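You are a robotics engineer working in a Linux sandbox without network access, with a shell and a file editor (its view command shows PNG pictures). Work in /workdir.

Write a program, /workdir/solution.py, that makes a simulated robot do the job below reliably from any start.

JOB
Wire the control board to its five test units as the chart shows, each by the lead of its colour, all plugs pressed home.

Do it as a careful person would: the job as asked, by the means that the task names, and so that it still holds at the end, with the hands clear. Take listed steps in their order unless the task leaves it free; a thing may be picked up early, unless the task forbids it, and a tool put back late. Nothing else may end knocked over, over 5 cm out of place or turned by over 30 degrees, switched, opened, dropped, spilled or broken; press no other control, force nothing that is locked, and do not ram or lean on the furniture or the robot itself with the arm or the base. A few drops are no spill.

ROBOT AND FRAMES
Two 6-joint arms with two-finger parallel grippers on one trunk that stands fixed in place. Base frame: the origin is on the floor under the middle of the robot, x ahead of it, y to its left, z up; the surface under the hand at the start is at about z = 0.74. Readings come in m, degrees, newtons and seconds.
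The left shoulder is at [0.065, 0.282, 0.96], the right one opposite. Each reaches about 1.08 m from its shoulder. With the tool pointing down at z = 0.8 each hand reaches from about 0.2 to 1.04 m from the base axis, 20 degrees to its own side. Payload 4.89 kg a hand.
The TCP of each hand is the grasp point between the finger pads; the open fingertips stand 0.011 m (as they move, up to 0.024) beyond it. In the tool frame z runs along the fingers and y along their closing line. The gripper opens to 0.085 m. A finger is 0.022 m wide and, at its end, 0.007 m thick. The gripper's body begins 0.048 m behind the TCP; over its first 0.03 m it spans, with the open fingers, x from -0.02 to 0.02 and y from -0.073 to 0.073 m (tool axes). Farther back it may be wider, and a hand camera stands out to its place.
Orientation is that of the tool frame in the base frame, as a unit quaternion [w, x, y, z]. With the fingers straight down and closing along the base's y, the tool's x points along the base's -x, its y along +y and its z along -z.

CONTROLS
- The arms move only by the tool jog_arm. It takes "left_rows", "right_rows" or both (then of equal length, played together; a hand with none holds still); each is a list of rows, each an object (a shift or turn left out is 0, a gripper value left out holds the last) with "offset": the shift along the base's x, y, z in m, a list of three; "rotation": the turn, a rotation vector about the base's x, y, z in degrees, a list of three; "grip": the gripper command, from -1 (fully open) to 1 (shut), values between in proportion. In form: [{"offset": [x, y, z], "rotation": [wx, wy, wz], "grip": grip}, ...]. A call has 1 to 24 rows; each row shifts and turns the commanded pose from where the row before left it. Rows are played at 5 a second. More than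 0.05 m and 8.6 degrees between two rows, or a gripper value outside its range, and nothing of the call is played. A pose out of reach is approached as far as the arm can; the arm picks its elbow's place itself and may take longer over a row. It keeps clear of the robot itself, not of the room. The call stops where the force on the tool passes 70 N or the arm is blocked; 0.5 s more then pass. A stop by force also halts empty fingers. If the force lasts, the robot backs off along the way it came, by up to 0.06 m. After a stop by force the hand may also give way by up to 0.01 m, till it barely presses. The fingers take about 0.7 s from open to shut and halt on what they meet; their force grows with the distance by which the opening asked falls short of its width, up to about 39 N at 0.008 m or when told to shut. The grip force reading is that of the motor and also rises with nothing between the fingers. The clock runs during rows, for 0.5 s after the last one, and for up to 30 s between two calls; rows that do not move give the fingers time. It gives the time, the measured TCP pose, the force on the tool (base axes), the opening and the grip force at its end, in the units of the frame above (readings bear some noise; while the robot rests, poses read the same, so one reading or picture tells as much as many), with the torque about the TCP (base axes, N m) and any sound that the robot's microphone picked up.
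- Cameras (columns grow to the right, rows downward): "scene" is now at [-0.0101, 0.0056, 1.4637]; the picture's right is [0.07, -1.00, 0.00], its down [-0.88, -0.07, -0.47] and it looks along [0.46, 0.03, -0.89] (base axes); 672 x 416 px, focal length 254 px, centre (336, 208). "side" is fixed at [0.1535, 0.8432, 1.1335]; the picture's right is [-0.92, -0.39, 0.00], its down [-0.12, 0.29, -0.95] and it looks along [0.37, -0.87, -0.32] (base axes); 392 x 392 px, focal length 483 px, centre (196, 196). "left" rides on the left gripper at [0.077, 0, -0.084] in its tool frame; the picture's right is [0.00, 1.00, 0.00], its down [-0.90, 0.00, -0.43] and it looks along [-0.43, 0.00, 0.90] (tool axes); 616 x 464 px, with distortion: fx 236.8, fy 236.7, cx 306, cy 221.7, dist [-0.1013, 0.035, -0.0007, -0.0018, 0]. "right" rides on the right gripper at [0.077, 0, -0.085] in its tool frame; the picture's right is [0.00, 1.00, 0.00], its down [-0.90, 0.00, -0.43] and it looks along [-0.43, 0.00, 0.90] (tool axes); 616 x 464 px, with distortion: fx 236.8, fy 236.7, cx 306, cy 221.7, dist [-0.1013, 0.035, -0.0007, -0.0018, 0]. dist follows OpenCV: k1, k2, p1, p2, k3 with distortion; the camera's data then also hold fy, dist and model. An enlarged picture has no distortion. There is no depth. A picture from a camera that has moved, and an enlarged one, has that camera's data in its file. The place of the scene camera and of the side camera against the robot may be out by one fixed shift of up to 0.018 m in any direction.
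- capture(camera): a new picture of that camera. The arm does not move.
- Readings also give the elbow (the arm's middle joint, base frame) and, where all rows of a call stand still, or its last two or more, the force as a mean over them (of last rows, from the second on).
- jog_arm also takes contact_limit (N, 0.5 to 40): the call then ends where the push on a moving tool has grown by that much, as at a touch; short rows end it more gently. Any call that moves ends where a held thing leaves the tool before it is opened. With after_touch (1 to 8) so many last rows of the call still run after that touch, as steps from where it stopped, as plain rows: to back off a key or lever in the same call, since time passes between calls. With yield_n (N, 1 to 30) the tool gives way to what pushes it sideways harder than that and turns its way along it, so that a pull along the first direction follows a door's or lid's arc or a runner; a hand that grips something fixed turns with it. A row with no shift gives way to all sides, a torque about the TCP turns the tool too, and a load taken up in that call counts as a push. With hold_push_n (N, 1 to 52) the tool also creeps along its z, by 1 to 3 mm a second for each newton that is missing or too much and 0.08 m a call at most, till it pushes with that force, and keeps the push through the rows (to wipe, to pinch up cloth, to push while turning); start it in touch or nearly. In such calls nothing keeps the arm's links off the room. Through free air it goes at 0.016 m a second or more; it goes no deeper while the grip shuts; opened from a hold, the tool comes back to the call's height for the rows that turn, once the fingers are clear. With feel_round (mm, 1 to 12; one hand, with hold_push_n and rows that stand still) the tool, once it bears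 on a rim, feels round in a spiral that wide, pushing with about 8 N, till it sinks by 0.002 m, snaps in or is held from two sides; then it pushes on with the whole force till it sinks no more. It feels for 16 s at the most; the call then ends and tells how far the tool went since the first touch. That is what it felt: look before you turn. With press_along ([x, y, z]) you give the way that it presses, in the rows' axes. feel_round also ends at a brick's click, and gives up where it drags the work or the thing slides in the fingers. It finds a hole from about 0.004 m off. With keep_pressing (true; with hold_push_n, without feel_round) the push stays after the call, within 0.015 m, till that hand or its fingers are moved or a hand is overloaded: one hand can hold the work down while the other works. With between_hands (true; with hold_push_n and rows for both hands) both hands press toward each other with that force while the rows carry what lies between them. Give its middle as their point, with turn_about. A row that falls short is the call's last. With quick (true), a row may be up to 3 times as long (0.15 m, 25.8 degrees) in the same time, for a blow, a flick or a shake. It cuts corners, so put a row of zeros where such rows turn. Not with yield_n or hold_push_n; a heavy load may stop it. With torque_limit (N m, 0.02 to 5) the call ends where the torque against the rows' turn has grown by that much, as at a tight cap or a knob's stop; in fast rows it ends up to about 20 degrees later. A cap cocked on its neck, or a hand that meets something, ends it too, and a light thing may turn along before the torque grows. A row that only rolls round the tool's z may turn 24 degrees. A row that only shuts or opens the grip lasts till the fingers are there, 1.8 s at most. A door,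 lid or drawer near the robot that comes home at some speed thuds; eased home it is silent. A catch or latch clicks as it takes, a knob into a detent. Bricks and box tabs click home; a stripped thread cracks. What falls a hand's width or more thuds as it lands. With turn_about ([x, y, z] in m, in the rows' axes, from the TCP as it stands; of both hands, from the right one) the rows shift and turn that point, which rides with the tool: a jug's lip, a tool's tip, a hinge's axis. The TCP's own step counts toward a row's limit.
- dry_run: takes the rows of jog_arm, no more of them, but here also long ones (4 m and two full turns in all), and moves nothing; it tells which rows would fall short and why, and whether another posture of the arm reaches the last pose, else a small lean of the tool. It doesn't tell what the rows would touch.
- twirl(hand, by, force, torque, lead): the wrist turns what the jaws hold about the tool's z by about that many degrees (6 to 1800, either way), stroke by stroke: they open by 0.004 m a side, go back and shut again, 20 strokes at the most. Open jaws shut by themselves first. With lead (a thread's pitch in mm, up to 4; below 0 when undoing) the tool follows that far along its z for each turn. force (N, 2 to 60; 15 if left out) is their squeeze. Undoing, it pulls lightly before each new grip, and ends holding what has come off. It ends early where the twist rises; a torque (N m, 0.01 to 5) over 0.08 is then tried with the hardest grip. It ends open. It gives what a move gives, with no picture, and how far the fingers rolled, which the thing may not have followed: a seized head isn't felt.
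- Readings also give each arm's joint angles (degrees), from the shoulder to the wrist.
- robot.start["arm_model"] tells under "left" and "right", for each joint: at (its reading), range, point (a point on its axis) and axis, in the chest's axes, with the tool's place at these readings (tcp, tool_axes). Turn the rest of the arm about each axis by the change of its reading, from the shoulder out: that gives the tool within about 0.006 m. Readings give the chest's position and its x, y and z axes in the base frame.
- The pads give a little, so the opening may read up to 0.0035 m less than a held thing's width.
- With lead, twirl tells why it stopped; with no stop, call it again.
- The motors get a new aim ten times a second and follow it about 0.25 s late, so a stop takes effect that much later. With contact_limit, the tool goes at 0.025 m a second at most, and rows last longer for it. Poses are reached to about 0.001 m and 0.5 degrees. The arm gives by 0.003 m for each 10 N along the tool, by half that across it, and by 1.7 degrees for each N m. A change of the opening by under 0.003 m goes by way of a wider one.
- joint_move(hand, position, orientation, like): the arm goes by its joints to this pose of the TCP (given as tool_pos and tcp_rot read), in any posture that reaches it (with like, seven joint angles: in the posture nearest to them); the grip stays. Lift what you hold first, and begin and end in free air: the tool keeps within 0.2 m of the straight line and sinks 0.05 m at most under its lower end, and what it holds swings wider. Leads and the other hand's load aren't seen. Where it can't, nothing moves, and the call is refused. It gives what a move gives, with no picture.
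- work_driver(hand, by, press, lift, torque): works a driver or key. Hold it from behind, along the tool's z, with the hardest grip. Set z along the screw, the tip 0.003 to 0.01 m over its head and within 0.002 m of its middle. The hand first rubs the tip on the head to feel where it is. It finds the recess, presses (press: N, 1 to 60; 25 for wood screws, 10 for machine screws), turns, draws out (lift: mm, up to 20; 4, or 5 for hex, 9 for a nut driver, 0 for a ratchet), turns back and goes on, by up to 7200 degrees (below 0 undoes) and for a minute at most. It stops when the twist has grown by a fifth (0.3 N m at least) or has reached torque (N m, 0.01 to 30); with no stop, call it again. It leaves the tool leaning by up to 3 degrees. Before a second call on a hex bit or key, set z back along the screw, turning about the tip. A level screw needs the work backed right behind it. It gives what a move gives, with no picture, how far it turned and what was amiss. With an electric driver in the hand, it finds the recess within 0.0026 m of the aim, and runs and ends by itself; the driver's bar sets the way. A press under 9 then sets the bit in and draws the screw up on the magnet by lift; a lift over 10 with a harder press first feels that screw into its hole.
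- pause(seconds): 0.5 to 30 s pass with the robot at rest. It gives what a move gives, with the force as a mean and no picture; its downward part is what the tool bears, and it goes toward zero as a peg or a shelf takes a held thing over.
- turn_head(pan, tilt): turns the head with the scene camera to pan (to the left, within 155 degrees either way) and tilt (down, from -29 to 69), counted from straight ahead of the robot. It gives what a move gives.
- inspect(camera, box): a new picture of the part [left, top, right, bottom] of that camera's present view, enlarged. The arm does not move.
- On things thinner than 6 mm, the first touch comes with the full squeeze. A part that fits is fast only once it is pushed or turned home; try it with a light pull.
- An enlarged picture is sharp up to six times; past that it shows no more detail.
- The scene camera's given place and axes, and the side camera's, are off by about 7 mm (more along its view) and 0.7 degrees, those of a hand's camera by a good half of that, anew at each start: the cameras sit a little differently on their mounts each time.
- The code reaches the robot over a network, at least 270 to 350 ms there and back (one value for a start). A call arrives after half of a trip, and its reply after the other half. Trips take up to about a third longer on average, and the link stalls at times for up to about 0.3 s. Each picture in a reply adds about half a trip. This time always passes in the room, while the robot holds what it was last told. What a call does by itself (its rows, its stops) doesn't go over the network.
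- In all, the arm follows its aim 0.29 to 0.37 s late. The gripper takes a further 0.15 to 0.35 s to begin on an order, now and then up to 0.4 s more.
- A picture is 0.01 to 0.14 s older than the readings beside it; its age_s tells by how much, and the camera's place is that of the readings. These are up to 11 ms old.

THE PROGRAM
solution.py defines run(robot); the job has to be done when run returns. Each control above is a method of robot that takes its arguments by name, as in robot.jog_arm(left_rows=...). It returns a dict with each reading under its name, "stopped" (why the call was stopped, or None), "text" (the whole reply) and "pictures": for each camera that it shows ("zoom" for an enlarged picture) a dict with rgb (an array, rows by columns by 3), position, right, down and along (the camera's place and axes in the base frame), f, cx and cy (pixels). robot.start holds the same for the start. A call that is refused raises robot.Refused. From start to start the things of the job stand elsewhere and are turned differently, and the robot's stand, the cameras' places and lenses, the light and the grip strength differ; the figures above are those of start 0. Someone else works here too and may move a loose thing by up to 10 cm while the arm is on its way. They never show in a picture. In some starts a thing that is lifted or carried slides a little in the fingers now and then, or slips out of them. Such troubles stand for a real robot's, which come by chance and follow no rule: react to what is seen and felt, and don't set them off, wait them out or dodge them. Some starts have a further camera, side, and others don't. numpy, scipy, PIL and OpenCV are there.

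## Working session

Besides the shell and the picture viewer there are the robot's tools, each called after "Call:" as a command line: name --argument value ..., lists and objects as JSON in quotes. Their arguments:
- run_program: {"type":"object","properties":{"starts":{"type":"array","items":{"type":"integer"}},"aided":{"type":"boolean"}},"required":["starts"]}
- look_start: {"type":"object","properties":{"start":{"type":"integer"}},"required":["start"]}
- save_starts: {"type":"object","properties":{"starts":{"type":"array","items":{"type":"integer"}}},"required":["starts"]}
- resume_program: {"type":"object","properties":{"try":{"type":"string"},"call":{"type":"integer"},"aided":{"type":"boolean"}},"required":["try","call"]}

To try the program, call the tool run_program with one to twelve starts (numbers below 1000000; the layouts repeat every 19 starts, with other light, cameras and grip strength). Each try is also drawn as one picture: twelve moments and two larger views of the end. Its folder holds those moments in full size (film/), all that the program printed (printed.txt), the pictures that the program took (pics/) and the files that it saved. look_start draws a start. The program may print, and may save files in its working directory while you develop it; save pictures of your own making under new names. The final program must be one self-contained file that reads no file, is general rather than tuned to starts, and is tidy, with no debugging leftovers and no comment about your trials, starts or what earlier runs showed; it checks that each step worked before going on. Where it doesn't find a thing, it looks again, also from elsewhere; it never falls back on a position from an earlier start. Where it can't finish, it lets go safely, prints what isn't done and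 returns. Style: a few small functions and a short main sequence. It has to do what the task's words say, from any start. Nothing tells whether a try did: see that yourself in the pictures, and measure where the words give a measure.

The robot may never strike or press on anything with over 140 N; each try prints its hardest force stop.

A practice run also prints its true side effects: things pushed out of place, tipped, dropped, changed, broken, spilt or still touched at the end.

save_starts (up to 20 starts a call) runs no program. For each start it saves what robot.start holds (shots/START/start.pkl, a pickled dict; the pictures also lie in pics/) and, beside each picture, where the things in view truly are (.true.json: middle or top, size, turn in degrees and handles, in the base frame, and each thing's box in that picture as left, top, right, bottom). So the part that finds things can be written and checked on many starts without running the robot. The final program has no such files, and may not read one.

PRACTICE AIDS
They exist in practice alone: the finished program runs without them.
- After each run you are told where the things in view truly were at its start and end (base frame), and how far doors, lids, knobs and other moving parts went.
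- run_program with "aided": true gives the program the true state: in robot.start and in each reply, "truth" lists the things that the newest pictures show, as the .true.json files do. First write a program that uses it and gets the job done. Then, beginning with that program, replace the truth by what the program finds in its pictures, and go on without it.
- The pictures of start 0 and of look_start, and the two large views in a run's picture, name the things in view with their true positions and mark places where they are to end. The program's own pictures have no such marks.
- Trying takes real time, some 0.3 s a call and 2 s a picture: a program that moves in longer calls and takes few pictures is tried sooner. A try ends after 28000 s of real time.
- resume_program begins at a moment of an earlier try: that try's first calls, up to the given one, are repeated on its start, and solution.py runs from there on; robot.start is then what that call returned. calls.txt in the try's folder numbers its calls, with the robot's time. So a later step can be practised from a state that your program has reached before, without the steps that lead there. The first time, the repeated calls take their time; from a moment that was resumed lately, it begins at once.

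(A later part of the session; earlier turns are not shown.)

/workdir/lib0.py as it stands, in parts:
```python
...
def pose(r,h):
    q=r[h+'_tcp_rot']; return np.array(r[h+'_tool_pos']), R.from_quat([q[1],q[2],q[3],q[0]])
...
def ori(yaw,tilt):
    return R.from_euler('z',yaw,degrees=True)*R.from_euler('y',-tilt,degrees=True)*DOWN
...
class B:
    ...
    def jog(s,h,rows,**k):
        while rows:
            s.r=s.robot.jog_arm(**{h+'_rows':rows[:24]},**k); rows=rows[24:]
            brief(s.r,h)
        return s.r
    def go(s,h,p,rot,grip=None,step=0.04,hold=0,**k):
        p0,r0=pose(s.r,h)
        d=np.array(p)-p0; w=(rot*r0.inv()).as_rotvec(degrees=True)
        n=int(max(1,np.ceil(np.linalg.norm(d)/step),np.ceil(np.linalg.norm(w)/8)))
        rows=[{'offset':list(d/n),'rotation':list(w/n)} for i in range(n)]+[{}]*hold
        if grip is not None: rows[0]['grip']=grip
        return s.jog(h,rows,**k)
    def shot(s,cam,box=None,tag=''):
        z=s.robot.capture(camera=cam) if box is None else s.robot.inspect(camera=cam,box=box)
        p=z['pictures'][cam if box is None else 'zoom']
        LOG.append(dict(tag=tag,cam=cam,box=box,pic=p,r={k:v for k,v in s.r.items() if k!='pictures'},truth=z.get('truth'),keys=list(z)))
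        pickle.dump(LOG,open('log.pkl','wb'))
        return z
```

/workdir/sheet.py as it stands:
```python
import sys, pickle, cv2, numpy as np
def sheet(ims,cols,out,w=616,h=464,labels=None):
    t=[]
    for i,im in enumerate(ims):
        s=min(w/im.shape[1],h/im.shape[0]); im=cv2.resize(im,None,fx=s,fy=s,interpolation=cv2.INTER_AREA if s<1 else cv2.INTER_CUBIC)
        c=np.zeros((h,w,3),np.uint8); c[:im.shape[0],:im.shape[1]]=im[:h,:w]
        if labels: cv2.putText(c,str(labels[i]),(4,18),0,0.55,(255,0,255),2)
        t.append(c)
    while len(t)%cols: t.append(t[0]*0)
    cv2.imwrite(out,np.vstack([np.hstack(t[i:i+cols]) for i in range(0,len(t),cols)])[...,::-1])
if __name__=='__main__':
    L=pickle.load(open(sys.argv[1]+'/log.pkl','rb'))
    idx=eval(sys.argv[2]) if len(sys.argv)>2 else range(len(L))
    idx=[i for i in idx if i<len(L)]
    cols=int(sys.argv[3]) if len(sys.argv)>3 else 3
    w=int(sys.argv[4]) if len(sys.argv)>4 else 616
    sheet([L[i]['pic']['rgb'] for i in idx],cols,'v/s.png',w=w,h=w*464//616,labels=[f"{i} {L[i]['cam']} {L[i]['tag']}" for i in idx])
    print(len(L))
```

```bash
cd /workdir; cat > chk2.py <<'E'
import pickle, numpy as np
from scipy.spatial.transform import Rotation as R
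np.set_printoptions(precision=4,suppress=True,linewidth=200)
for s in range(19):
    d=pickle.load(open(f'shots/{s}/start.pkl','rb'))
    for h in('left','right'):
        p=d['pictures'][h]; A=np.array(d['arm_model'][h]['tool_axes']).T
        print(s,h,d[h+'_tcp_rot'],A.T@(p['position']-d[h+'_tool_pos']),A.T@p['along'],A.T@p['right'],p['f'],p['cx'],p['cy'],p['dist'], np.array(d['arm_model'][h]['tcp'])+d['chest position']-d[h+'_tool_pos'])
for run in ('003','004'):
  for l in pickle.load(open(f'runs/{run}_start0/log.pkl','rb')):
    if l['cam']!='right': continue
    q=l['r']['right_tcp_rot']; Rt=R.from_quat([q[1],q[2],q[3],q[0]]).as_matrix(); p=l['pic']
    print(q,p['position']-l['r']['right_tool_pos']-Rt@[0.077,0,-0.085],Rt.T@p['along'],Rt.T@p['right'])
E
python3 chk2.py
```

```text
0 left [0.0, 0.0, 1.0, 0.0] [ 0.0773 -0.0001 -0.0852] [-0.4306 -0.0002  0.9026] [-0.0014  1.     -0.0004] 236.8 306.0 221.7 [-0.1013  0.035  -0.0007 -0.0018  0.    ] [0.0001 0.0001 0.0002]
0 right [0.0, 0.0, 1.0, 0.0] [ 0.0771  0.0015 -0.0852] [-0.4305  0.      0.9026] [-0.0014  1.     -0.0007] 236.8 306.0 221.7 [-0.1013  0.035  -0.0007 -0.0018  0.    ] [0.0001 0.0001 0.0001]
1 left [0.0, 0.0, 1.0, 0.0] [ 0.0765 -0.0001 -0.0849] [-0.4312 -0.0007  0.9022] [0.0011 1.     0.0013] 236.8 306.0 221.7 [-0.1013  0.035  -0.0007 -0.0018  0.    ] [ 0.     -0.0003 -0.0001]
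1 right [0.0, 0.0, 1.0, 0.0] [ 0.0763 -0.0011 -0.0849] [-0.4313 -0.001   0.9021] [0.001  1.     0.0015] 236.8 306.0 221.7 [-0.1013  0.035  -0.0007 -0.0018  0.    ] [-0.0002 -0.0003 -0.0002]
2 left [0.0, 0.0, 1.0, 0.0] [ 0.0771  0.0006 -0.0851] [-0.4305  0.0013  0.9025] [ 0.0016  1.     -0.0007] 236.8 306.0 221.7 [-0.1013  0.035  -0.0007 -0.0018  0.    ] [ 0.0001  0.0002 -0.    ]
2 right [0.0, 0.0, 1.0, 0.0] [ 0.0755  0.0013 -0.0855] [-0.4301  0.001   0.9028] [ 0.001   1.     -0.0006] 236.8 306.0 221.7 [-0.1013  0.035  -0.0007 -0.0018  0.    ] [0.0002 0.0002 0.0001]
3 left [0.0, 0.0, 1.0, 0.0] [ 0.0776 -0.0002 -0.0849] [-0.4304  0.0009  0.9026] [ 0.0011  1.     -0.0004] 236.8 306.0 221.7 [-0.1013  0.035  -0.0007 -0.0018  0.    ] [ 0.0002 -0.0002 -0.0001]
3 right [0.0, 0.0, 1.0, 0.0] [ 0.0778  0.0014 -0.0851] [-0.4306  0.0008  0.9026] [ 0.0012  1.     -0.0002] 236.8 306.0 221.7 [-0.1013  0.035  -0.0007 -0.0018  0.    ] [ 0.0002 -0.0002  0.    ]
4 left [0.0, -0.001, 1.0, 0.0] [ 0.0768 -0.0004 -0.0849] [-0.4306 -0.0007  0.9025] [0.0002 1.     0.0009] 236.8 306.0 221.7 [-0.1013  0.035  -0.0007 -0.0018  0.    ] [0.     0.     0.0001]
4 right [0.001, -0.001, 1.0, -0.002] [ 0.0781 -0.0008 -0.0854] [-0.4305 -0.0007  0.9026] [0.0004 1.     0.0009] 236.8 306.0 221.7 [-0.1013  0.035  -0.0007 -0.0018  0.    ] [-0.0001 -0.0001  0.0001]
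5 left [0.0, 0.0, 1.0, 0.0] [ 0.0774  0.     -0.085 ] [-0.4302 -0.0025  0.9027] [-0.0012  1.      0.0022] 236.8 306.0 221.7 [-0.1013  0.035  -0.0007 -0.0018  0.    ] [ 0.0004 -0.0001  0.    ]
5 right [0.001, -0.001, 1.0, -0.002] [ 0.0772  0.0017 -0.0852] [-0.4301 -0.0025  0.9028] [-0.0013  1.      0.0021] 236.8 306.0 221.7 [-0.1013  0.035  -0.0007 -0.0018  0.    ] [-0.0002 -0.0001 -0.0001]
6 left [0.0, -0.001, 1.0, 0.0] [ 0.0775  0.     -0.085 ] [-0.4299  0.0003  0.9028] [0.0012 1.     0.0003] 236.8 306.0 221.7 [-0.1013  0.035  -0.0007 -0.0018  0.    ] [ 0.0001 -0.0002  0.    ]
6 right [0.0, 0.0, 1.0, 0.0] [ 0.0775  0.0019 -0.0853] [-0.4303  0.0003  0.9027] [0.0011 1.     0.0001] 236.8 306.0 221.7 [-0.1013  0.035  -0.0007 -0.0018  0.    ] [-0.0002 -0.0003  0.    ]
7 left [0.0, 0.0, 1.0, 0.0] [ 0.0767  0.0003 -0.0847] [-0.4319 -0.0019  0.9019] [-0.001   1.      0.0015] 236.8 306.0 221.7 [-0.1013  0.035  -0.0007 -0.0018  0.    ] [ 0.0004 -0.0004 -0.0002]
7 right [0.0, 0.0, 1.0, 0.0] [ 0.0754  0.0006 -0.0851] [-0.4316 -0.0013  0.9021] [-0.0006  1.      0.0012] 236.8 306.0 221.7 [-0.1013  0.035  -0.0007 -0.0018  0.    ] [ 0.0001 -0.0003 -0.0001]
8 left [0.0, 0.0, 1.0, 0.0] [ 0.077   0.0002 -0.0845] [-0.4315  0.0014  0.902 ] [ 0.0017  1.     -0.0007] 236.8 306.0 221.7 [-0.1013  0.035  -0.0007 -0.0018  0.    ] [-0.0001  0.0001 -0.0001]
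8 right [0.0, 0.0, 1.0, 0.0] [ 0.0759 -0.0012 -0.085 ] [-0.4314  0.0013  0.9022] [ 0.0015  1.     -0.0007] 236.8 306.0 221.7 [-0.1013  0.035  -0.0007 -0.0018  0.    ] [-0.0003  0.     -0.0003]
9 left [0.0, 0.0, 1.0, 0.0] [ 0.0773 -0.0003 -0.085 ] [-0.43    0.0003  0.9028] [0.0006 1.     0.    ] 236.8 306.0 221.7 [-0.1013  0.035  -0.0007 -0.0018  0.    ] [ 0.0001 -0.0001 -0.0001]
9 right [0.0, 0.0, 1.0, 0.0] [ 0.0776  0.0011 -0.0835] [-0.4303  0.      0.9027] [0.0003 1.     0.0001] 236.8 306.0 221.7 [-0.1013  0.035  -0.0007 -0.0018  0.    ] [-0.0001 -0.0002 -0.0001]
10 left [0.0, 0.0, 1.0, 0.0] [ 0.0764  0.0005 -0.0849] [-0.4314 -0.0006  0.9021] [-0.0014  1.      0.    ] 236.8 306.0 221.7 [-0.1013  0.035  -0.0007 -0.0018  0.    ] [-0.0002  0.     -0.0001]
10 right [0.0, 0.0, 1.0, 0.0] [ 0.0756 -0.0017 -0.0855] [-0.4316 -0.0008  0.9021] [-0.0017  1.      0.0001] 236.8 306.0 221.7 [-0.1013  0.035  -0.0007 -0.0018  0.    ] [-0.0001 -0.0003 -0.0001]
11 left [0.0, 0.0, 1.0, 0.0] [ 0.0768  0.0004 -0.085 ] [-0.431  -0.0001  0.9023] [-0.0002  1.      0.0001] 236.8 306.0 221.7 [-0.1013  0.035  -0.0007 -0.0018  0.    ] [0.     0.0001 0.    ]
11 right [0.0, 0.0, 1.0, 0.0] [ 0.0752 -0.0003 -0.085 ] [-0.4311 -0.0005  0.9023] [-0.0002  1.      0.0006] 236.8 306.0 221.7 [-0.1013  0.035  -0.0007 -0.0018  0.    ] [ 0.0001 -0.      0.    ]
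12 left [0.0, -0.001, 1.0, 0.0] [ 0.0772  0.0001 -0.0851] [-0.43    0.0009  0.9027] [ 0.0005  1.     -0.0007] 236.8 306.0 221.7 [-0.1013  0.035  -0.0007 -0.0018  0.    ] [ 0.0002 -0.0001  0.0004]
12 right [0.001, -0.001, 1.0, -0.002] [ 0.077   0.002  -0.0856] [-0.43    0.0004  0.9028] [ 0.0004  1.     -0.0003] 236.8 306.0 221.7 [-0.1013  0.035  -0.0007 -0.0018  0.    ] [ 0.     -0.0002  0.0003]
13 left [0.0, 0.0, 1.0, 0.0] [ 0.0769  0.0008 -0.0851] [-0.4302  0.0001  0.9027] [ 0.      1.     -0.0002] 236.8 306.0 221.7 [-0.1013  0.035  -0.0007 -0.0018  0.    ] [ 0.      0.0003 -0.0001]
13 right [0.0, 0.0, 1.0, 0.0] [ 0.0749  0.0002 -0.0854] [-0.4304  0.0004  0.9027] [ 0.      1.     -0.0003] 236.8 306.0 221.7 [-0.1013  0.035  -0.0007 -0.0018  0.    ] [ 0.0001  0.0002 -0.0002]
14 left [0.0, 0.0, 1.0, 0.0] [ 0.0763 -0.0004 -0.0851] [-0.4318 -0.0005  0.902 ] [-0.0012  1.      0.    ] 236.8 306.0 221.7 [-0.1013  0.035  -0.0007 -0.0018  0.    ] [0.0003 0.     0.    ]
14 right [0.0, 0.0, 1.0, 0.0] [ 0.0775 -0.0016 -0.0855] [-0.4321  0.      0.9019] [-0.0008  1.     -0.0003] 236.8 306.0 221.7 [-0.1013  0.035  -0.0007 -0.0018  0.    ] [0.     0.     0.0001]
15 left [0.0, 0.0, 1.0, 0.0] [ 0.0763  0.0002 -0.0849] [-0.4307 -0.0001  0.9025] [0.0002 1.     0.0002] 236.8 306.0 221.7 [-0.1013  0.035  -0.0007 -0.0018  0.    ] [ 0.0001  0.     -0.    ]
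15 right [0.0, 0.0, 1.0, 0.0] [ 0.076  -0.0015 -0.0849] [-0.4309  0.0002  0.9023] [ 0.0004  1.     -0.    ] 236.8 306.0 221.7 [-0.1013  0.035  -0.0007 -0.0018  0.    ] [ 0.0003 -0.0001 -0.0002]
16 left [0.0, 0.0, 1.0, 0.0] [ 0.0773 -0.0002 -0.0853] [-0.4314  0.0013  0.9022] [ 0.0008  1.     -0.001 ] 236.8 306.0 221.7 [-0.1013  0.035  -0.0007 -0.0018  0.    ] [ 0.0001 -0.0002  0.    ]
16 right [0.0, 0.0, 1.0, 0.0] [ 0.0782  0.0011 -0.0853] [-0.4312  0.0009  0.9022] [ 0.0002  1.     -0.0009] 236.8 306.0 221.7 [-0.1013  0.035  -0.0007 -0.0018  0.    ] [-0.0002 -0.0002 -0.0002]
17 left [0.0, -0.001, 1.0, 0.0] [ 0.0765 -0.0004 -0.0852] [-0.4292 -0.0003  0.9032] [0.0004 1.     0.0004] 236.8 306.0 221.7 [-0.1013  0.035  -0.0007 -0.0018  0.    ] [ 0.     -0.0003  0.0002]
17 right [0.0, 0.0, 1.0, 0.0] [ 0.0773 -0.0019 -0.0851] [-0.429   0.      0.9033] [0.0005 1.     0.0001] 236.8 306.0 221.7 [-0.1013  0.035  -0.0007 -0.0018  0.    ] [-0.0002 -0.0001  0.0001]
18 left [0.0, 0.0, 1.0, 0.0] [ 0.077   0.0003 -0.0852] [-0.4304  0.0017  0.9026] [-0.0005  1.     -0.0021] 236.8 306.0 221.7 [-0.1013  0.035  -0.0007 -0.0018  0.    ] [-0.0001 -0.0002  0.0001]
18 right [0.0, 0.0, 1.0, 0.0] [ 0.0755  0.0007 -0.0855] [-0.4307  0.0021  0.9025] [-0.0002  1.     -0.0024] 236.8 306.0 221.7 [-0.1013  0.035  -0.0007 -0.0018  0.    ] [-0.0001  0.      0.0002]
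[0.002, 0.0, 1.0, 0.0] [-0.0001  0.0017 -0.0002] [-0.4273  0.0001  0.9042] [-0.0014  1.     -0.0008]
[-0.003, 0.0, 1.0, 0.0] [-0.0003  0.0017  0.0002] [-0.4317 -0.0009  0.902 ] [-0.0023  1.     -0.0001]
[0.001, 0.499, 0.866, 0.002] [-0.0004  0.0018  0.0001] [-0.4298 -0.001   0.903 ] [-0.0013  1.      0.0005]
[0.002, -0.499, 0.866, -0.001] [-0.      0.0018  0.0002] [-0.4306 -0.0005  0.9026] [-0.0024  0.9999 -0.0006]
[0.174, 0.0, 0.985, -0.001] [-0.0003  0.0015  0.    ] [-0.4314 -0.0004  0.9021] [-0.002   1.     -0.0005]
[0.383, -0.001, 0.924, 0.001] [0.0003 0.0018 0.0005] [-0.4305 -0.0011  0.9026] [-0.0021  1.      0.0002]
[0.383, 0.003, 0.924, 0.0] [-0.0002  0.0014  0.0008] [-0.4303  0.0009  0.9027] [-0.0004  1.     -0.0012]
[-0.001, -0.002, 1.0, 0.001] [-0.0003  0.0016  0.0002] [-0.4313 -0.0005  0.9022] [-0.0015  1.     -0.0001]
[-0.001, 0.003, 1.0, -0.002] [0.     0.0014 0.0004] [-0.4309  0.0017  0.9023] [-0.0006  1.     -0.0022]
[0.383, -0.003, 0.924, 0.001] [-0.      0.0015  0.0005] [-0.4294 -0.0028  0.9031] [-0.0015  1.      0.0024]
[-0.001, -0.001, 1.0, 0.0] [-0.0005  0.0017  0.0001] [-0.4309  0.0001  0.9023] [-0.0019  1.     -0.001 ]
[-0.001, -0.001, 1.0, 0.0] [-0.0005  0.0017  0.0001] [-0.4309  0.0002  0.9023] [-0.0019  1.     -0.0011]
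[-0.001, -0.001, 1.0, 0.0] [0.     0.0015 0.0001] [-0.4309  0.0004  0.9024] [-0.002   1.     -0.0014]
[0.27, 0.653, 0.654, -0.271] [-0.0006  0.0013  0.0006] [-0.4298  0.0002  0.9029] [-0.0012  1.     -0.0008]
[-0.23, 0.738, 0.557, 0.304] [-0.0002  0.002   0.0004] [-0.4298  0.0013  0.903 ] [-0.0016  1.0001 -0.0021]
[-0.231, 0.736, 0.556, 0.308] [-0.0003  0.0018  0.0002] [-0.4301  0.0008  0.9027] [-0.0014  1.     -0.0016]
[-0.23, 0.739, 0.556, 0.303] [-0.0002  0.0018  0.0004] [-0.4292  0.0013  0.9032] [ 0.0001  0.9999 -0.0013]
[0.383, 0.002, 0.924, -0.001] [0.0001 0.0019 0.0002] [-0.4293 -0.0024  0.9031] [-0.0019  1.      0.0016]
[0.392, 0.005, 0.92, 0.002] [-0.0002  0.0018  0.0003] [-0.4318 -0.0007  0.902 ] [-0.0015  1.      0.    ]
```

```bash
cd /workdir; cat runs/004_start0/calls.txt | sed -n 15,30p; cat > exp1.py <<'E'
def fine(b,h,p,rot,n=3,**k):
    for i in range(n):
        b.go(h,p,rot,hold=2,**k)
        p0,r0=pose(b.r,h)
        e=np.linalg.norm(p0-p); a=np.degrees((rot*r0.inv()).magnitude())
        print('      err',((p0-p)*1e3).round(1),round(a,2))
        if e<0.0003 and a<0.3: break
def pick(b,h,c,yaw):
    a=np.radians(yaw+90); u=np.array([np.cos(a),np.sin(a),0])
    rot=ori(yaw-90,-45)
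    p=np.array([c[0],c[1],0.7655])+u*(0.0015-0.0144)
    b.go(h,p+[0,0,0.05],rot,grip=0.25)
    fine(b,h,p+[0,0,0.015],rot)
    b.shot(h,[206,130,406,280],'pre')
    fine(b,h,p,rot)
    b.jog(h,[{'grip':1},{},{}])
    b.shot(h,[236,170,376,275],'held')
    return p,rot
def truth(z,name):
    for t in z['truth']:
        if name in t['name']: print(t)
E
cat > exp.py <<'E'
def run(robot):
    b=B(robot); h='right'
    S=np.array([0.4499,-0.044,0.777])
    off=np.array([-0.019,0,0.0144+0.012+0.008])  # tip->TCP
    fine(b,h,S+off+[0,0,0.001],ori(0,45))
    truth(b.shot(h,[236,170,376,275],'above'),'white plug')
    for i in range(22):
        r=b.jog(h,[{'offset':[0,0,-0.001]},{},{},{}])
        if r[h+'_force'][2]>28: break
    truth(b.shot(h,[236,170,376,275],'in'),'white plug')
    b.jog(h,[{'offset':[0,0,0.001]}]*8+[{},{}])
    b.jog(h,[{'grip':0.5},{},{}])
    b.jog(h,[{'offset':[-0.01,0,0.01]}]*4+[{},{}])
    truth(b.shot(h,[206,130,406,280],'out'),'white')
    b.go(h,[0.35,-0.2,0.95],ori(0,0))
    truth(b.shot('scene',[230,130,450,270],''),'white')
    b.shot('side',[100,150,392,392],'')
E
cat lib0.py exp1.py exp.py > solution.py
```

```text
15 26.2 s inspect
16 28.8 s jog_arm
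17 29.2 s capture
18 32.9 s jog_arm
19 33.3 s capture
20 35.1 s jog_arm
21 36.7 s jog_arm
22 38.3 s jog_arm
23 40.0 s jog_arm
24 40.3 s inspect
25 40.9 s capture
26 41.4 s inspect
27 43.4 s jog_arm
28 45.3 s jog_arm
29 47.1 s jog_arm
30 49.0 s jog_arm
```

Call:
resume_program --try "runs/004_start0" --call 23 --aided true

```text
start 0: the program ran to its end; ended at 99 s after 34 calls; force stops 0; side effects: none; picture: runs/005_start0/film.png
truly, at the start (base frame, m): brown lead middle [0.309, -0.127, 0.743]; brown plug middle [0.328, -0.02, 0.746], turned -23.0 degrees; brown plug middle [0.372, -0.039, 0.746], turned -23.0 degrees; red lead middle [0.236, -0.12, 0.744]; red plug middle [0.211, -0.014, 0.746], turned 1.0 degrees; red plug middle [0.259, -0.013, 0.747], turned 0.0 degrees; yellow lead middle [0.297, 0.247, 0.743]; yellow plug middle [0.335, 0.322, 0.746], turned -7.0 degrees; yellow plug middle [0.383, 0.316, 0.746], turned -8.0 degrees; white lead middle [0.317, 0.134, 0.743]; white plug middle [0.318, 0.244, 0.746], turned -16.0 degrees; white plug middle [0.364, 0.231, 0.746], turned -16.0 degrees; blue lead middle [0.254, -0.037, 0.743]; blue plug middle [0.229, 0.069, 0.746], turned 0.0 degrees; blue plug middle [0.277, 0.069, 0.746], turned 0.0 degrees; wiring chart middle [0.68, -0.045, 0.873], turned -95.0 degrees
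truly, at the end (base frame, m): brown lead middle [0.309, -0.127, 0.743]; brown plug middle [0.328, -0.02, 0.746], turned -23.0 degrees; brown plug middle [0.372, -0.039, 0.746], turned -23.0 degrees; red lead middle [0.236, -0.12, 0.744]; red plug middle [0.211, -0.014, 0.746], turned 1.0 degrees; red plug middle [0.259, -0.013, 0.747], turned 0.0 degrees; yellow lead middle [0.297, 0.247, 0.743]; yellow plug middle [0.335, 0.322, 0.746], turned -7.0 degrees; yellow plug middle [0.383, 0.316, 0.746], turned -8.0 degrees; white lead middle [0.405, 0.022, 0.782]; white plug middle [0.355, 0.181, 0.748], turned 15.0 degrees; white plug middle [0.45, -0.044, 0.789], turned 90.0 degrees; blue lead middle [0.254, -0.037, 0.743]; blue plug middle [0.229, 0.069, 0.746], turned 0.0 degrees; blue plug middle [0.277, 0.069, 0.746], turned 0.0 degrees; thumb bolt middle [0.475, 0.43, 0.763], turned -90.0 degrees
.6, 0.0, 133.2, 207.4, 119.7, 33.8] stop None
t 82.6 right [0.43, -0.0443, 0.8009] [0.39, 0.0, 0.921, 0.001] F [0.6, -2.2, 24.2] T [-0.12, -0.22, 0.0] gap 0.0131 38.9 q [43.9, 37.7, 0.0, 133.2, 207.6, 119.7, 33.8] stop None
t 84.4 right [0.43, -0.0443, 0.8008] [0.391, -0.001, 0.92, 0.002] F [0.3, -3.1, 25.5] T [-0.13, -0.21, 0.0] gap 0.0131 38.5 q [43.9, 37.7, 0.0, 133.2, 207.7, 119.8, 33.8] stop None
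t 86.2 right [0.4299, -0.0443, 0.8008] [0.391, 0.0, 0.92, 0.001] F [-1.2, -3.8, 27.8] T [-0.13, -0.22, 0.04] gap 0.0131 39.3 q [44.0, 37.8, 0.0, 133.3, 207.9, 119.8, 33.8] stop None
{'name': 'white plug', 'centre': [0.355, 0.182, 0.748], 'size': [0.013, 0.013, 0.042], 'yaw': 18.0, 'tilt': 83, 'foot_top_z': [0.739, 0.757]}
{'name': 'white plug', 'centre': [0.45, -0.044, 0.789], 'size': [0.013, 0.013, 0.042], 'yaw': 90.0, 'tilt': 2, 'foot_top_z': [0.768, 0.81]}
t 89.8 right [0.4302, -0.0442, 0.801] [0.386, -0.001, 0.923, 0.0] F [1.3, -1.3, 7.9] T [-0.03, -0.16, -0.02] gap 0.0131 39.7 q [43.8, 37.3, 0.0, 133.2, 206.7, 119.4, 33.9] stop None
t 92.3 right [0.4302, -0.0443, 0.801] [0.386, -0.001, 0.923, 0.0] F [-0.3, 0.0, 0.0] T [-0.02, 0.02, 0.0] gap 0.0207 0.1 q [43.8, 37.2, 0.0, 133.2, 206.7, 119.4, 33.9] stop None
t 94.5 right [0.3906, -0.0431, 0.8389] [0.382, -0.001, 0.924, 0.0] F [-0.4, 0.1, -0.6] T [0.0, 0.0, 0.01] gap 0.0207 0.1 q [47.9, 28.5, 0.0, 136.6, 198.8, 121.5, 38.0] stop None
{'name': 'white lead', 'centre': [0.405, 0.022, 0.782], 'corners': [[0.36, 0.162, 0.751], [0.465, -0.054, 0.826], [0.473, -0.052, 0.809], [0.36, 0.162, 0.751]], 'top_z': 0.832}
{'name': 'white plug', 'centre': [0.355, 0.181, 0.748], 'size': [0.013, 0.013, 0.042], 'yaw': 15.0, 'tilt': 81, 'foot_top_z': [0.739, 0.758]}
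{'name': 'white plug', 'centre': [0.45, -0.044, 0.789], 'size': [0.013, 0.013, 0.042], 'yaw': 90.0, 'tilt': 1, 'foot_top_z': [0.768, 0.81]}
t 97.4 right [0.3469, -0.2011, 0.9508] [0.001, 0.0, 1.0, 0.0] F [0.0, 0.6, 0.6] T [-0.01, 0.03, -0.01] gap 0.0207 0.0 q [15.5, -15.8, 0.0, 132.5, 116.9, 90.0, 15.5] stop None
{'name': 'white lead', 'centre': [0.405, 0.022, 0.782], 'corners': [[0.36, 0.162, 0.751], [0.465, -0.054, 0.826], [0.473, -0.052, 0.809], [0.36, 0.162, 0.751]], 'top_z': 0.832}
{'name': 'white plug', 'centre': [0.355, 0.181, 0.748], 'size': [0.013, 0.013, 0.042], 'yaw': 15.0, 'tilt': 81, 'foot_top_z': [0.739, 0.758]}
{'name': 'white plug', 'centre': [0.45, -0.044, 0.789], 'size': [0.013, 0.013, 0.042], 'yaw': 90.0, 'tilt': 1, 'foot_top_z': [0.768, 0.81]}
```

```bash
cd /workdir; d=$(ls -d runs/* | tail -1); echo $d;  cat $d/printed.txt | cut -c1-250| sed 's/ q \[.*\] stop/ stop/'; python3 sheet.py $d
```

```text
runs/005_start0
t 41.6 right [0.4316, -0.0443, 0.8126] [0.383, 0.002, 0.924, -0.001] F [-0.5, 0.1, 0.5] T [0.01, -0.02, 0.02] gap 0.0132 38.8 stop None
      err [ 0.7 -0.3  0.2] 0.26
t 43.3 right [0.4305, -0.0443, 0.8126] [0.383, -0.002, 0.924, 0.001] F [0.4, 0.4, 0.2] T [-0.01, -0.02, -0.02] gap 0.0132 38.8 stop None
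      err [-0.4 -0.3  0.2] 0.26
t 44.9 right [0.4303, -0.0441, 0.8118] [0.383, -0.002, 0.924, 0.001] F [-0.5, -0.2, 0.6] T [0.01, -0.01, 0.01] gap 0.0131 39.3 stop None
      err [-0.6 -0.1 -0.6] 0.26
{'name': 'white plug', 'centre': [0.355, 0.183, 0.748], 'size': [0.013, 0.013, 0.042], 'yaw': 20.0, 'tilt': 81, 'foot_top_z': [0.739, 0.758]}
{'name': 'white plug', 'centre': [0.45, -0.044, 0.8], 'size': [0.013, 0.013, 0.042], 'yaw': 90.0, 'tilt': 0, 'foot_top_z': [0.779, 0.821]}
t 47.4 right [0.4303, -0.0441, 0.8106] [0.383, -0.002, 0.924, 0.001] F [-0.2, -0.4, -0.3] T [0.0, 0.01, 0.01] gap 0.0131 39.4 stop None
t 49.3 right [0.4295, -0.0443, 0.8097] [0.383, -0.002, 0.924, 0.001] F [0.1, 0.2, -0.4] T [0.02, -0.01, 0.0] gap 0.0131 38.6 stop None
t 51.1 right [0.4301, -0.0443, 0.8088] [0.383, -0.002, 0.924, 0.001] F [1.8, -0.3, 0.6] T [-0.03, -0.08, 0.05] gap 0.0131 38.9 stop None
t 53.0 right [0.4304, -0.0433, 0.808] [0.383, -0.001, 0.924, 0.0] F [1.1, -1.3, 1.4] T [-0.02, -0.03, -0.01] gap 0.0131 38.8 stop None
t 54.9 right [0.4303, -0.0432, 0.8076] [0.383, -0.002, 0.924, 0.001] F [0.4, -0.1, 3.5] T [0.01, -0.07, -0.01] gap 0.0131 38.3 stop None
t 56.7 right [0.4302, -0.0436, 0.8068] [0.385, -0.001, 0.923, 0.0] F [2.6, -0.4, 4.0] T [-0.01, -0.15, 0.0] gap 0.0131 38.8 stop None
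t 58.5 right [0.4304, -0.0439, 0.8063] [0.384, -0.001, 0.923, 0.0] F [1.1, -1.2, 5.2] T [-0.01, -0.09, -0.01] gap 0.0131 38.9 stop None
t 60.3 right [0.4302, -0.0438, 0.8061] [0.385, -0.001, 0.923, 0.0] F [0.5, -0.4, 5.4] T [-0.04, -0.08, 0.03] gap 0.0131 38.8 stop None
t 62.2 right [0.4303, -0.0439, 0.8053] [0.385, -0.001, 0.923, 0.0] F [0.4, -0.8, 5.7] T [-0.02, -0.14, -0.03] gap 0.0131 39.3 stop None
t 64.0 right [0.4303, -0.0441, 0.805] [0.386, -0.002, 0.923, 0.003] F [0.2, 1.3, 6.4] T [0.06, -0.13, 0.03] gap 0.0131 39.2 stop None
t 65.9 right [0.4301, -0.0441, 0.8042] [0.387, -0.001, 0.922, 0.003] F [0.6, 1.3, 9.1] T [0.03, -0.16, 0.03] gap 0.0131 38.4 stop None
t 67.7 right [0.4302, -0.0441, 0.8036] [0.388, -0.001, 0.922, 0.002] F [0.3, 1.3, 11.0] T [0.04, -0.19, 0.02] gap 0.0131 38.7 stop None
t 69.5 right [0.4301, -0.0443, 0.8019] [0.386, -0.002, 0.922, 0.002] F [1.0, 1.2, 8.2] T [0.05, -0.19, 0.04] gap 0.0131 38.9 stop None
t 71.3 right [0.4302, -0.0443, 0.801] [0.387, -0.001, 0.922, 0.001] F [0.8, 0.3, 9.3] T [-0.07, -0.16, -0.02] gap 0.0131 38.5 stop None
   | heard: snap
t 73.4 right [0.4302, -0.0443, 0.801] [0.388, -0.001, 0.922, 0.001] F [0.9, -1.4, 13.0] T [-0.04, -0.18, -0.02] gap 0.0131 38.9 stop None
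t 75.2 right [0.4302, -0.0443, 0.801] [0.388, -0.001, 0.922, 0.001] F [-0.9, -1.1, 13.2] T [-0.04, -0.19, 0.05] gap 0.0131 39.0 stop None
t 77.0 right [0.4301, -0.0443, 0.801] [0.388, -0.001, 0.922, 0.001] F [0.1, -2.3, 16.0] T [-0.06, -0.2, -0.01] gap 0.0131 39.2 stop None
t 78.8 right [0.4301, -0.0443, 0.8009] [0.388, 0.0, 0.921, 0.001] F [-0.3, -2.3, 17.8] T [-0.08, -0.16, -0.01] gap 0.0131 38.7 stop None
t 80.7 right [0.4301, -0.0443, 0.8009] [0.389, 0.0, 0.921, 0.001] F [1.1, -1.7, 21.4] T [-0.06, -0.16, 0.04] gap 0.0131 39.1 stop None
t 82.6 right [0.43, -0.0443, 0.8009] [0.39, 0.0, 0.921, 0.001] F [0.6, -2.2, 24.2] T [-0.12, -0.22, 0.0] gap 0.0131 38.9 stop None
t 84.4 right [0.43, -0.0443, 0.8008] [0.391, -0.001, 0.92, 0.002] F [0.3, -3.1, 25.5] T [-0.13, -0.21, 0.0] gap 0.0131 38.5 stop None
t 86.2 right [0.4299, -0.0443, 0.8008] [0.391, 0.0, 0.92, 0.001] F [-1.2, -3.8, 27.8] T [-0.13, -0.22, 0.04] gap 0.0131 39.3 stop None
{'name': 'white plug', 'centre': [0.355, 0.182, 0.748], 'size': [0.013, 0.013, 0.042], 'yaw': 18.0, 'tilt': 83, 'foot_top_z': [0.739, 0.757]}
{'name': 'white plug', 'centre': [0.45, -0.044, 0.789], 'size': [0.013, 0.013, 0.042], 'yaw': 90.0, 'tilt': 2, 'foot_top_z': [0.768, 0.81]}
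t 89.8 right [0.4302, -0.0442, 0.801] [0.386, -0.001, 0.923, 0.0] F [1.3, -1.3, 7.9] T [-0.03, -0.16, -0.02] gap 0.0131 39.7 stop None
t 92.3 right [0.4302, -0.0443, 0.801] [0.386, -0.001, 0.923, 0.0] F [-0.3, 0.0, 0.0] T [-0.02, 0.02, 0.0] gap 0.0207 0.1 stop None
t 94.5 right [0.3906, -0.0431, 0.8389] [0.382, -0.001, 0.924, 0.0] F [-0.4, 0.1, -0.6] T [0.0, 0.0, 0.01] gap 0.0207 0.1 stop None
{'name': 'white lead', 'centre': [0.405, 0.022, 0.782], 'corners': [[0.36, 0.162, 0.751], [0.465, -0.054, 0.826], [0.473, -0.052, 0.809], [0.36, 0.162, 0.751]], 'top_z': 0.832}
{'name': 'white plug', 'centre': [0.355, 0.181, 0.748], 'size': [0.013, 0.013, 0.042], 'yaw': 15.0, 'tilt': 81, 'foot_top_z': [0.739, 0.758]}
{'name': 'white plug', 'centre': [0.45, -0.044, 0.789], 'size': [0.013, 0.013, 0.042], 'yaw': 90.0, 'tilt': 1, 'foot_top_z': [0.768, 0.81]}
t 97.4 right [0.3469, -0.2011, 0.9508] [0.001, 0.0, 1.0, 0.0] F [0.0, 0.6, 0.6] T [-0.01, 0.03, -0.01] gap 0.0207 0.0 stop None
{'name': 'white lead', 'centre': [0.405, 0.022, 0.782], 'corners': [[0.36, 0.162, 0.751], [0.465, -0.054, 0.826], [0.473, -0.052, 0.809], [0.36, 0.162, 0.751]], 'top_z': 0.832}
{'name': 'white plug', 'centre': [0.355, 0.181, 0.748], 'size': [0.013, 0.013, 0.042], 'yaw': 15.0, 'tilt': 81, 'foot_top_z': [0.739, 0.758]}
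{'name': 'white plug', 'centre': [0.45, -0.044, 0.789], 'size': [0.013, 0.013, 0.042], 'yaw': 90.0, 'tilt': 1, 'foot_top_z': [0.768, 0.81]}
5
```

View /workdir/v/s.png

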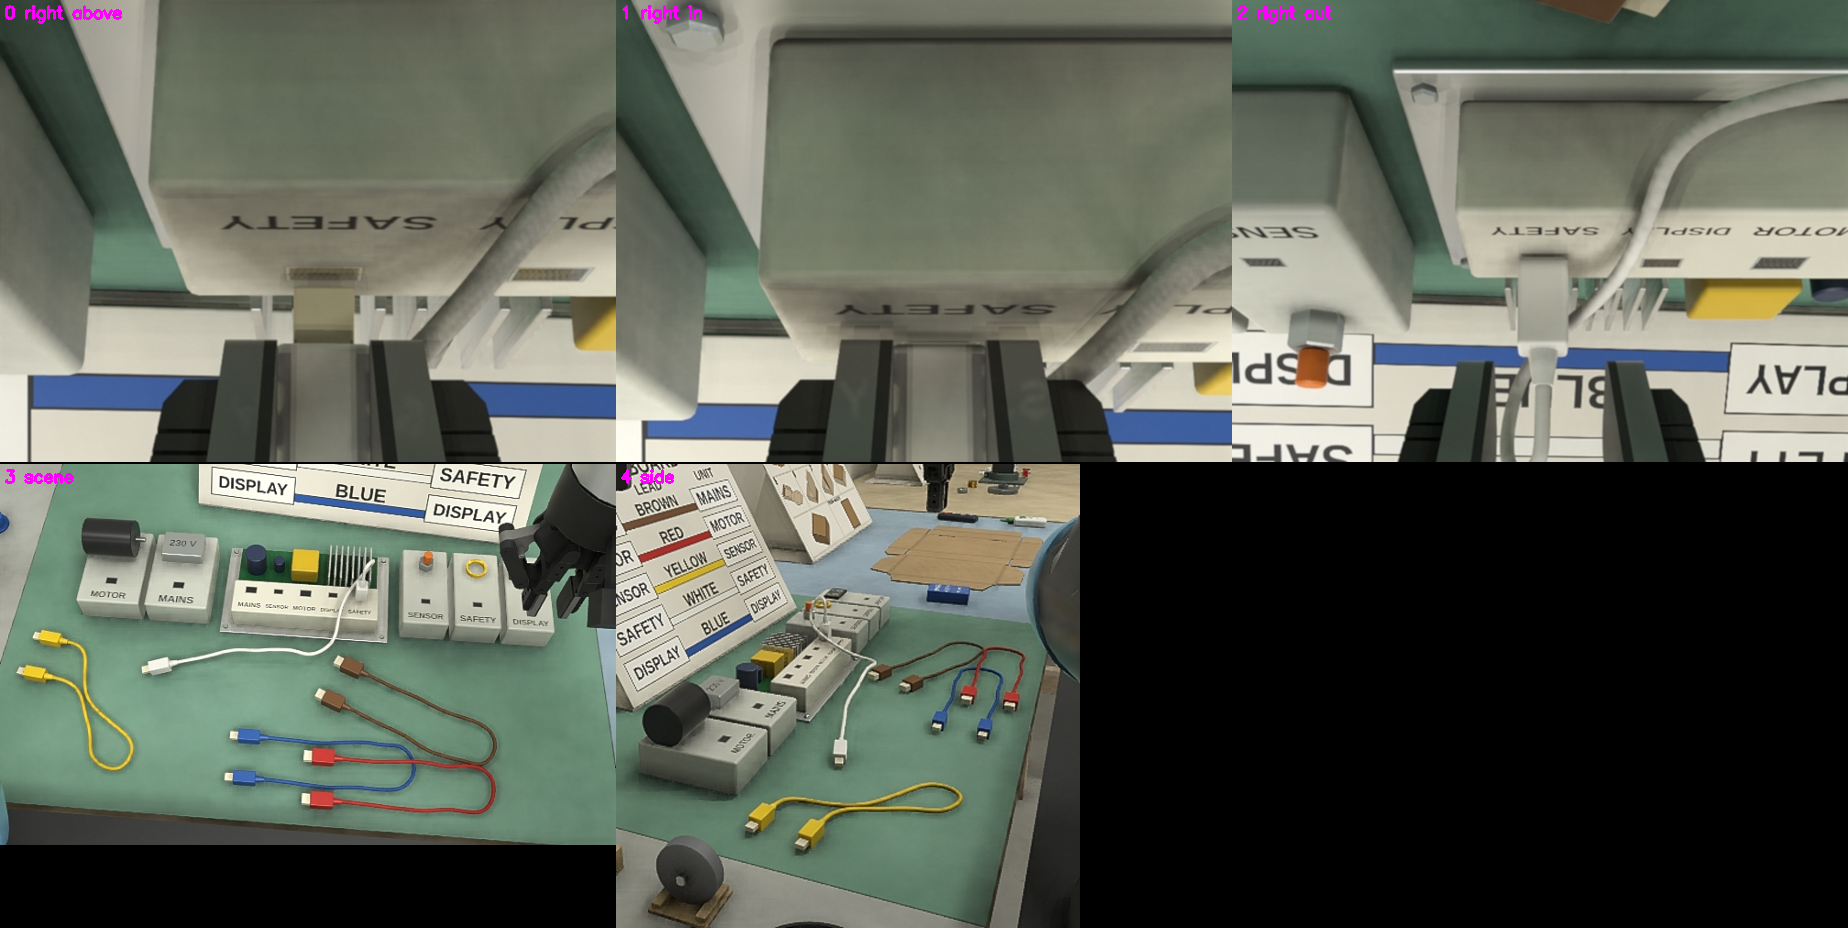

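```bash
cd /workdir; cat > exp.py <<'E'
def run(robot):
    b=B(robot); h='right'
    S=np.array([0.4499,-0.044,0.777])
    off=np.array([-0.0195,0,0.033])
    for d in [(0,0),(0.001,0),(-0.001,0),(0.0017,0),(-0.0017,0),(0,0.001),(0,-0.001),(0,0.0017),(0,-0.0017)]:
        print('=== offset',d)
        b.go(h,S+off+[d[0],d[1],0.003],ori(0,45),hold=1)
        b.go(h,S+off+[d[0],d[1],0.002],ori(0,45),hold=1)
        b.jog(h,[{'offset':[0,0,-0.002]}]*4,contact_limit=3.5)
        b.jog(h,[{'offset':[0,0,0.003]}]*2)
    for d in [(0.0025,0.001),(-0.003,-0.001)]:
        print('=== feel',d)
        b.go(h,S+off+[d[0],d[1],0.003],ori(0,45),hold=1)
        b.go(h,S+off+[d[0],d[1],0.001],ori(0,45),hold=1)
        b.jog(h,[{}]*5,hold_push_n=6 if d[0]>0 else 16,feel_round=4,press_along=[0,0,-1])
        truth(b.shot(h,[236,170,376,275],'felt'),'white plug')
        if d[0]>0: b.jog(h,[{'offset':[0,0,0.003]}]*4)
    for i in range(14):
        b.jog(h,[{'offset':[0,0,0.001]},{},{},{}])
    truth(b.shot(h,[236,170,376,275],'pulled'),'white plug')
E
cat lib0.py exp1.py exp.py > solution.py
```

```text
(no output)
```

Call:
resume_program --try "runs/004_start0" --call 23 --aided true

```text
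start 0: the program ran to its end; ended at 148 s after 60 calls; force stops 0; side effects: wr white lead b is still touched; picture: runs/006_start0/film.png
truly, at the start (base frame, m): brown lead middle [0.309, -0.127, 0.743]; brown plug middle [0.328, -0.02, 0.746], turned -23.0 degrees; brown plug middle [0.372, -0.039, 0.746], turned -23.0 degrees; red lead middle [0.236, -0.12, 0.744]; red plug middle [0.211, -0.014, 0.746], turned 1.0 degrees; red plug middle [0.259, -0.013, 0.747], turned 0.0 degrees; yellow lead middle [0.297, 0.247, 0.743]; yellow plug middle [0.335, 0.322, 0.746], turned -7.0 degrees; yellow plug middle [0.383, 0.316, 0.746], turned -8.0 degrees; white lead middle [0.317, 0.134, 0.743]; white plug middle [0.318, 0.244, 0.746], turned -16.0 degrees; white plug middle [0.364, 0.231, 0.746], turned -16.0 degrees; blue lead middle [0.254, -0.037, 0.743]; blue plug middle [0.229, 0.069, 0.746], turned 0.0 degrees; blue plug middle [0.277, 0.069, 0.746], turned 0.0 degrees; wiring chart middle [0.68, -0.045, 0.873], turned -95.0 degrees
truly, at the end (base frame, m): brown lead middle [0.309, -0.127, 0.743]; brown plug middle [0.328, -0.02, 0.746], turned -23.0 degrees; brown plug middle [0.372, -0.039, 0.746], turned -23.0 degrees; red lead middle [0.236, -0.12, 0.744]; red plug middle [0.211, -0.014, 0.746], turned 1.0 degrees; red plug middle [0.259, -0.013, 0.747], turned 0.0 degrees; yellow lead middle [0.297, 0.247, 0.743]; yellow plug middle [0.335, 0.322, 0.746], turned -7.0 degrees; yellow plug middle [0.383, 0.316, 0.746], turned -8.0 degrees; white lead middle [0.398, 0.018, 0.776]; white plug middle [0.355, 0.177, 0.747], turned 6.0 degrees; white plug middle [0.449, -0.044, 0.802], turned 91.0 degrees; blue lead middle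 [0.254, -0.037, 0.743]; blue plug middle [0.229, 0.069, 0.746], turned 0.0 degrees; blue plug middle [0.277, 0.069, 0.746], turned 0.0 degrees; wiring chart middle [0.68, -0.045, 0.873], turned -95.0 degrees
ne
t 127.0 right [0.4299, -0.0442, 0.8025] [0.389, -0.003, 0.921, 0.004] F [-3.1, 0.0, -7.6] T [-0.01, 0.23, 0.05] gap 0.0126 38.4 q [43.7, 37.3, 0.0, 133.5, 207.8, 119.3, 33.4] stop None
t 128.9 right [0.4299, -0.0442, 0.8027] [0.389, -0.003, 0.921, 0.004] F [-2.2, 0.8, -7.8] T [-0.02, 0.28, 0.01] gap 0.0126 39.1 q [43.7, 37.3, 0.0, 133.5, 207.7, 119.3, 33.4] stop None
t 130.7 right [0.4297, -0.0443, 0.8069] [0.392, -0.003, 0.92, 0.004] F [-4.1, 0.0, -0.3] T [-0.03, 0.13, 0.01] gap 0.0126 38.6 q [43.9, 36.8, 0.0, 133.6, 207.7, 119.5, 33.4] stop None
   | heard: pop
t 132.4 right [0.4296, -0.0441, 0.8074] [0.393, -0.003, 0.919, 0.004] F [-0.3, 0.0, 1.2] T [0.02, -0.01, 0.0] gap 0.0126 38.9 q [43.9, 36.7, 0.0, 133.6, 207.7, 119.6, 33.4] stop None
t 134.4 right [0.4297, -0.0441, 0.8073] [0.392, -0.003, 0.92, 0.004] F [0.3, 0.5, 0.0] T [0.03, -0.01, 0.0] gap 0.0126 38.1 q [43.9, 36.7, 0.0, 133.6, 207.6, 119.6, 33.4] stop None
t 136.2 right [0.4298, -0.044, 0.8085] [0.392, -0.003, 0.92, 0.004] F [-0.1, -0.3, -1.2] T [0.0, 0.02, 0.03] gap 0.0126 38.9 q [43.9, 36.5, 0.0, 133.6, 207.4, 119.6, 33.4] stop None
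t 138.0 right [0.4295, -0.043, 0.8092] [0.392, -0.003, 0.92, 0.004] F [-0.1, -0.2, 0.0] T [-0.01, 0.0, 0.01] gap 0.0126 39.1 q [44.0, 36.3, 0.0, 133.5, 207.1, 119.7, 33.5] stop None
t 139.8 right [0.4295, -0.0437, 0.8102] [0.392, -0.003, 0.92, 0.004] F [0.2, 0.1, 0.4] T [-0.01, 0.03, 0.02] gap 0.0126 38.9 q [43.9, 36.2, 0.0, 133.6, 207.1, 119.6, 33.4] stop None
t 141.6 right [0.4294, -0.0439, 0.811] [0.392, -0.003, 0.92, 0.004] F [-0.8, -0.2, -0.5] T [-0.02, 0.05, 0.01] gap 0.0126 38.9 q [43.9, 36.0, 0.0, 133.7, 206.9, 119.6, 33.4] stop None
t 143.5 right [0.4294, -0.0439, 0.811] [0.392, -0.003, 0.92, 0.004] F [-0.6, -0.7, -0.3] T [-0.03, 0.02, -0.02] gap 0.0126 38.4 q [43.9, 36.0, 0.0, 133.7, 206.9, 119.6, 33.4] stop None
t 145.4 right [0.4294, -0.0446, 0.8128] [0.392, -0.003, 0.92, 0.004] F [-0.2, 0.0, 0.5] T [0.01, 0.03, 0.04] gap 0.0126 38.7 q [43.9, 35.7, 0.0, 133.8, 206.8, 119.6, 33.3] stop None
t 147.2 right [0.4295, -0.0445, 0.8137] [0.392, -0.003, 0.92, 0.004] F [-0.1, 0.3, -0.3] T [-0.02, 0.03, 0.01] gap 0.0126 39.0 q [43.9, 35.5, 0.0, 133.8, 206.6, 119.6, 33.3] stop None
{'name': 'white plug', 'centre': [0.355, 0.177, 0.747], 'size': [0.013, 0.013, 0.042], 'yaw': 6.0, 'tilt': 90, 'foot_top_z': [0.74, 0.753]}
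{'name': 'white plug', 'centre': [0.449, -0.044, 0.802], 'size': [0.013, 0.013, 0.042], 'yaw': 91.0, 'tilt': 2, 'foot_top_z': [0.781, 0.824]}
```

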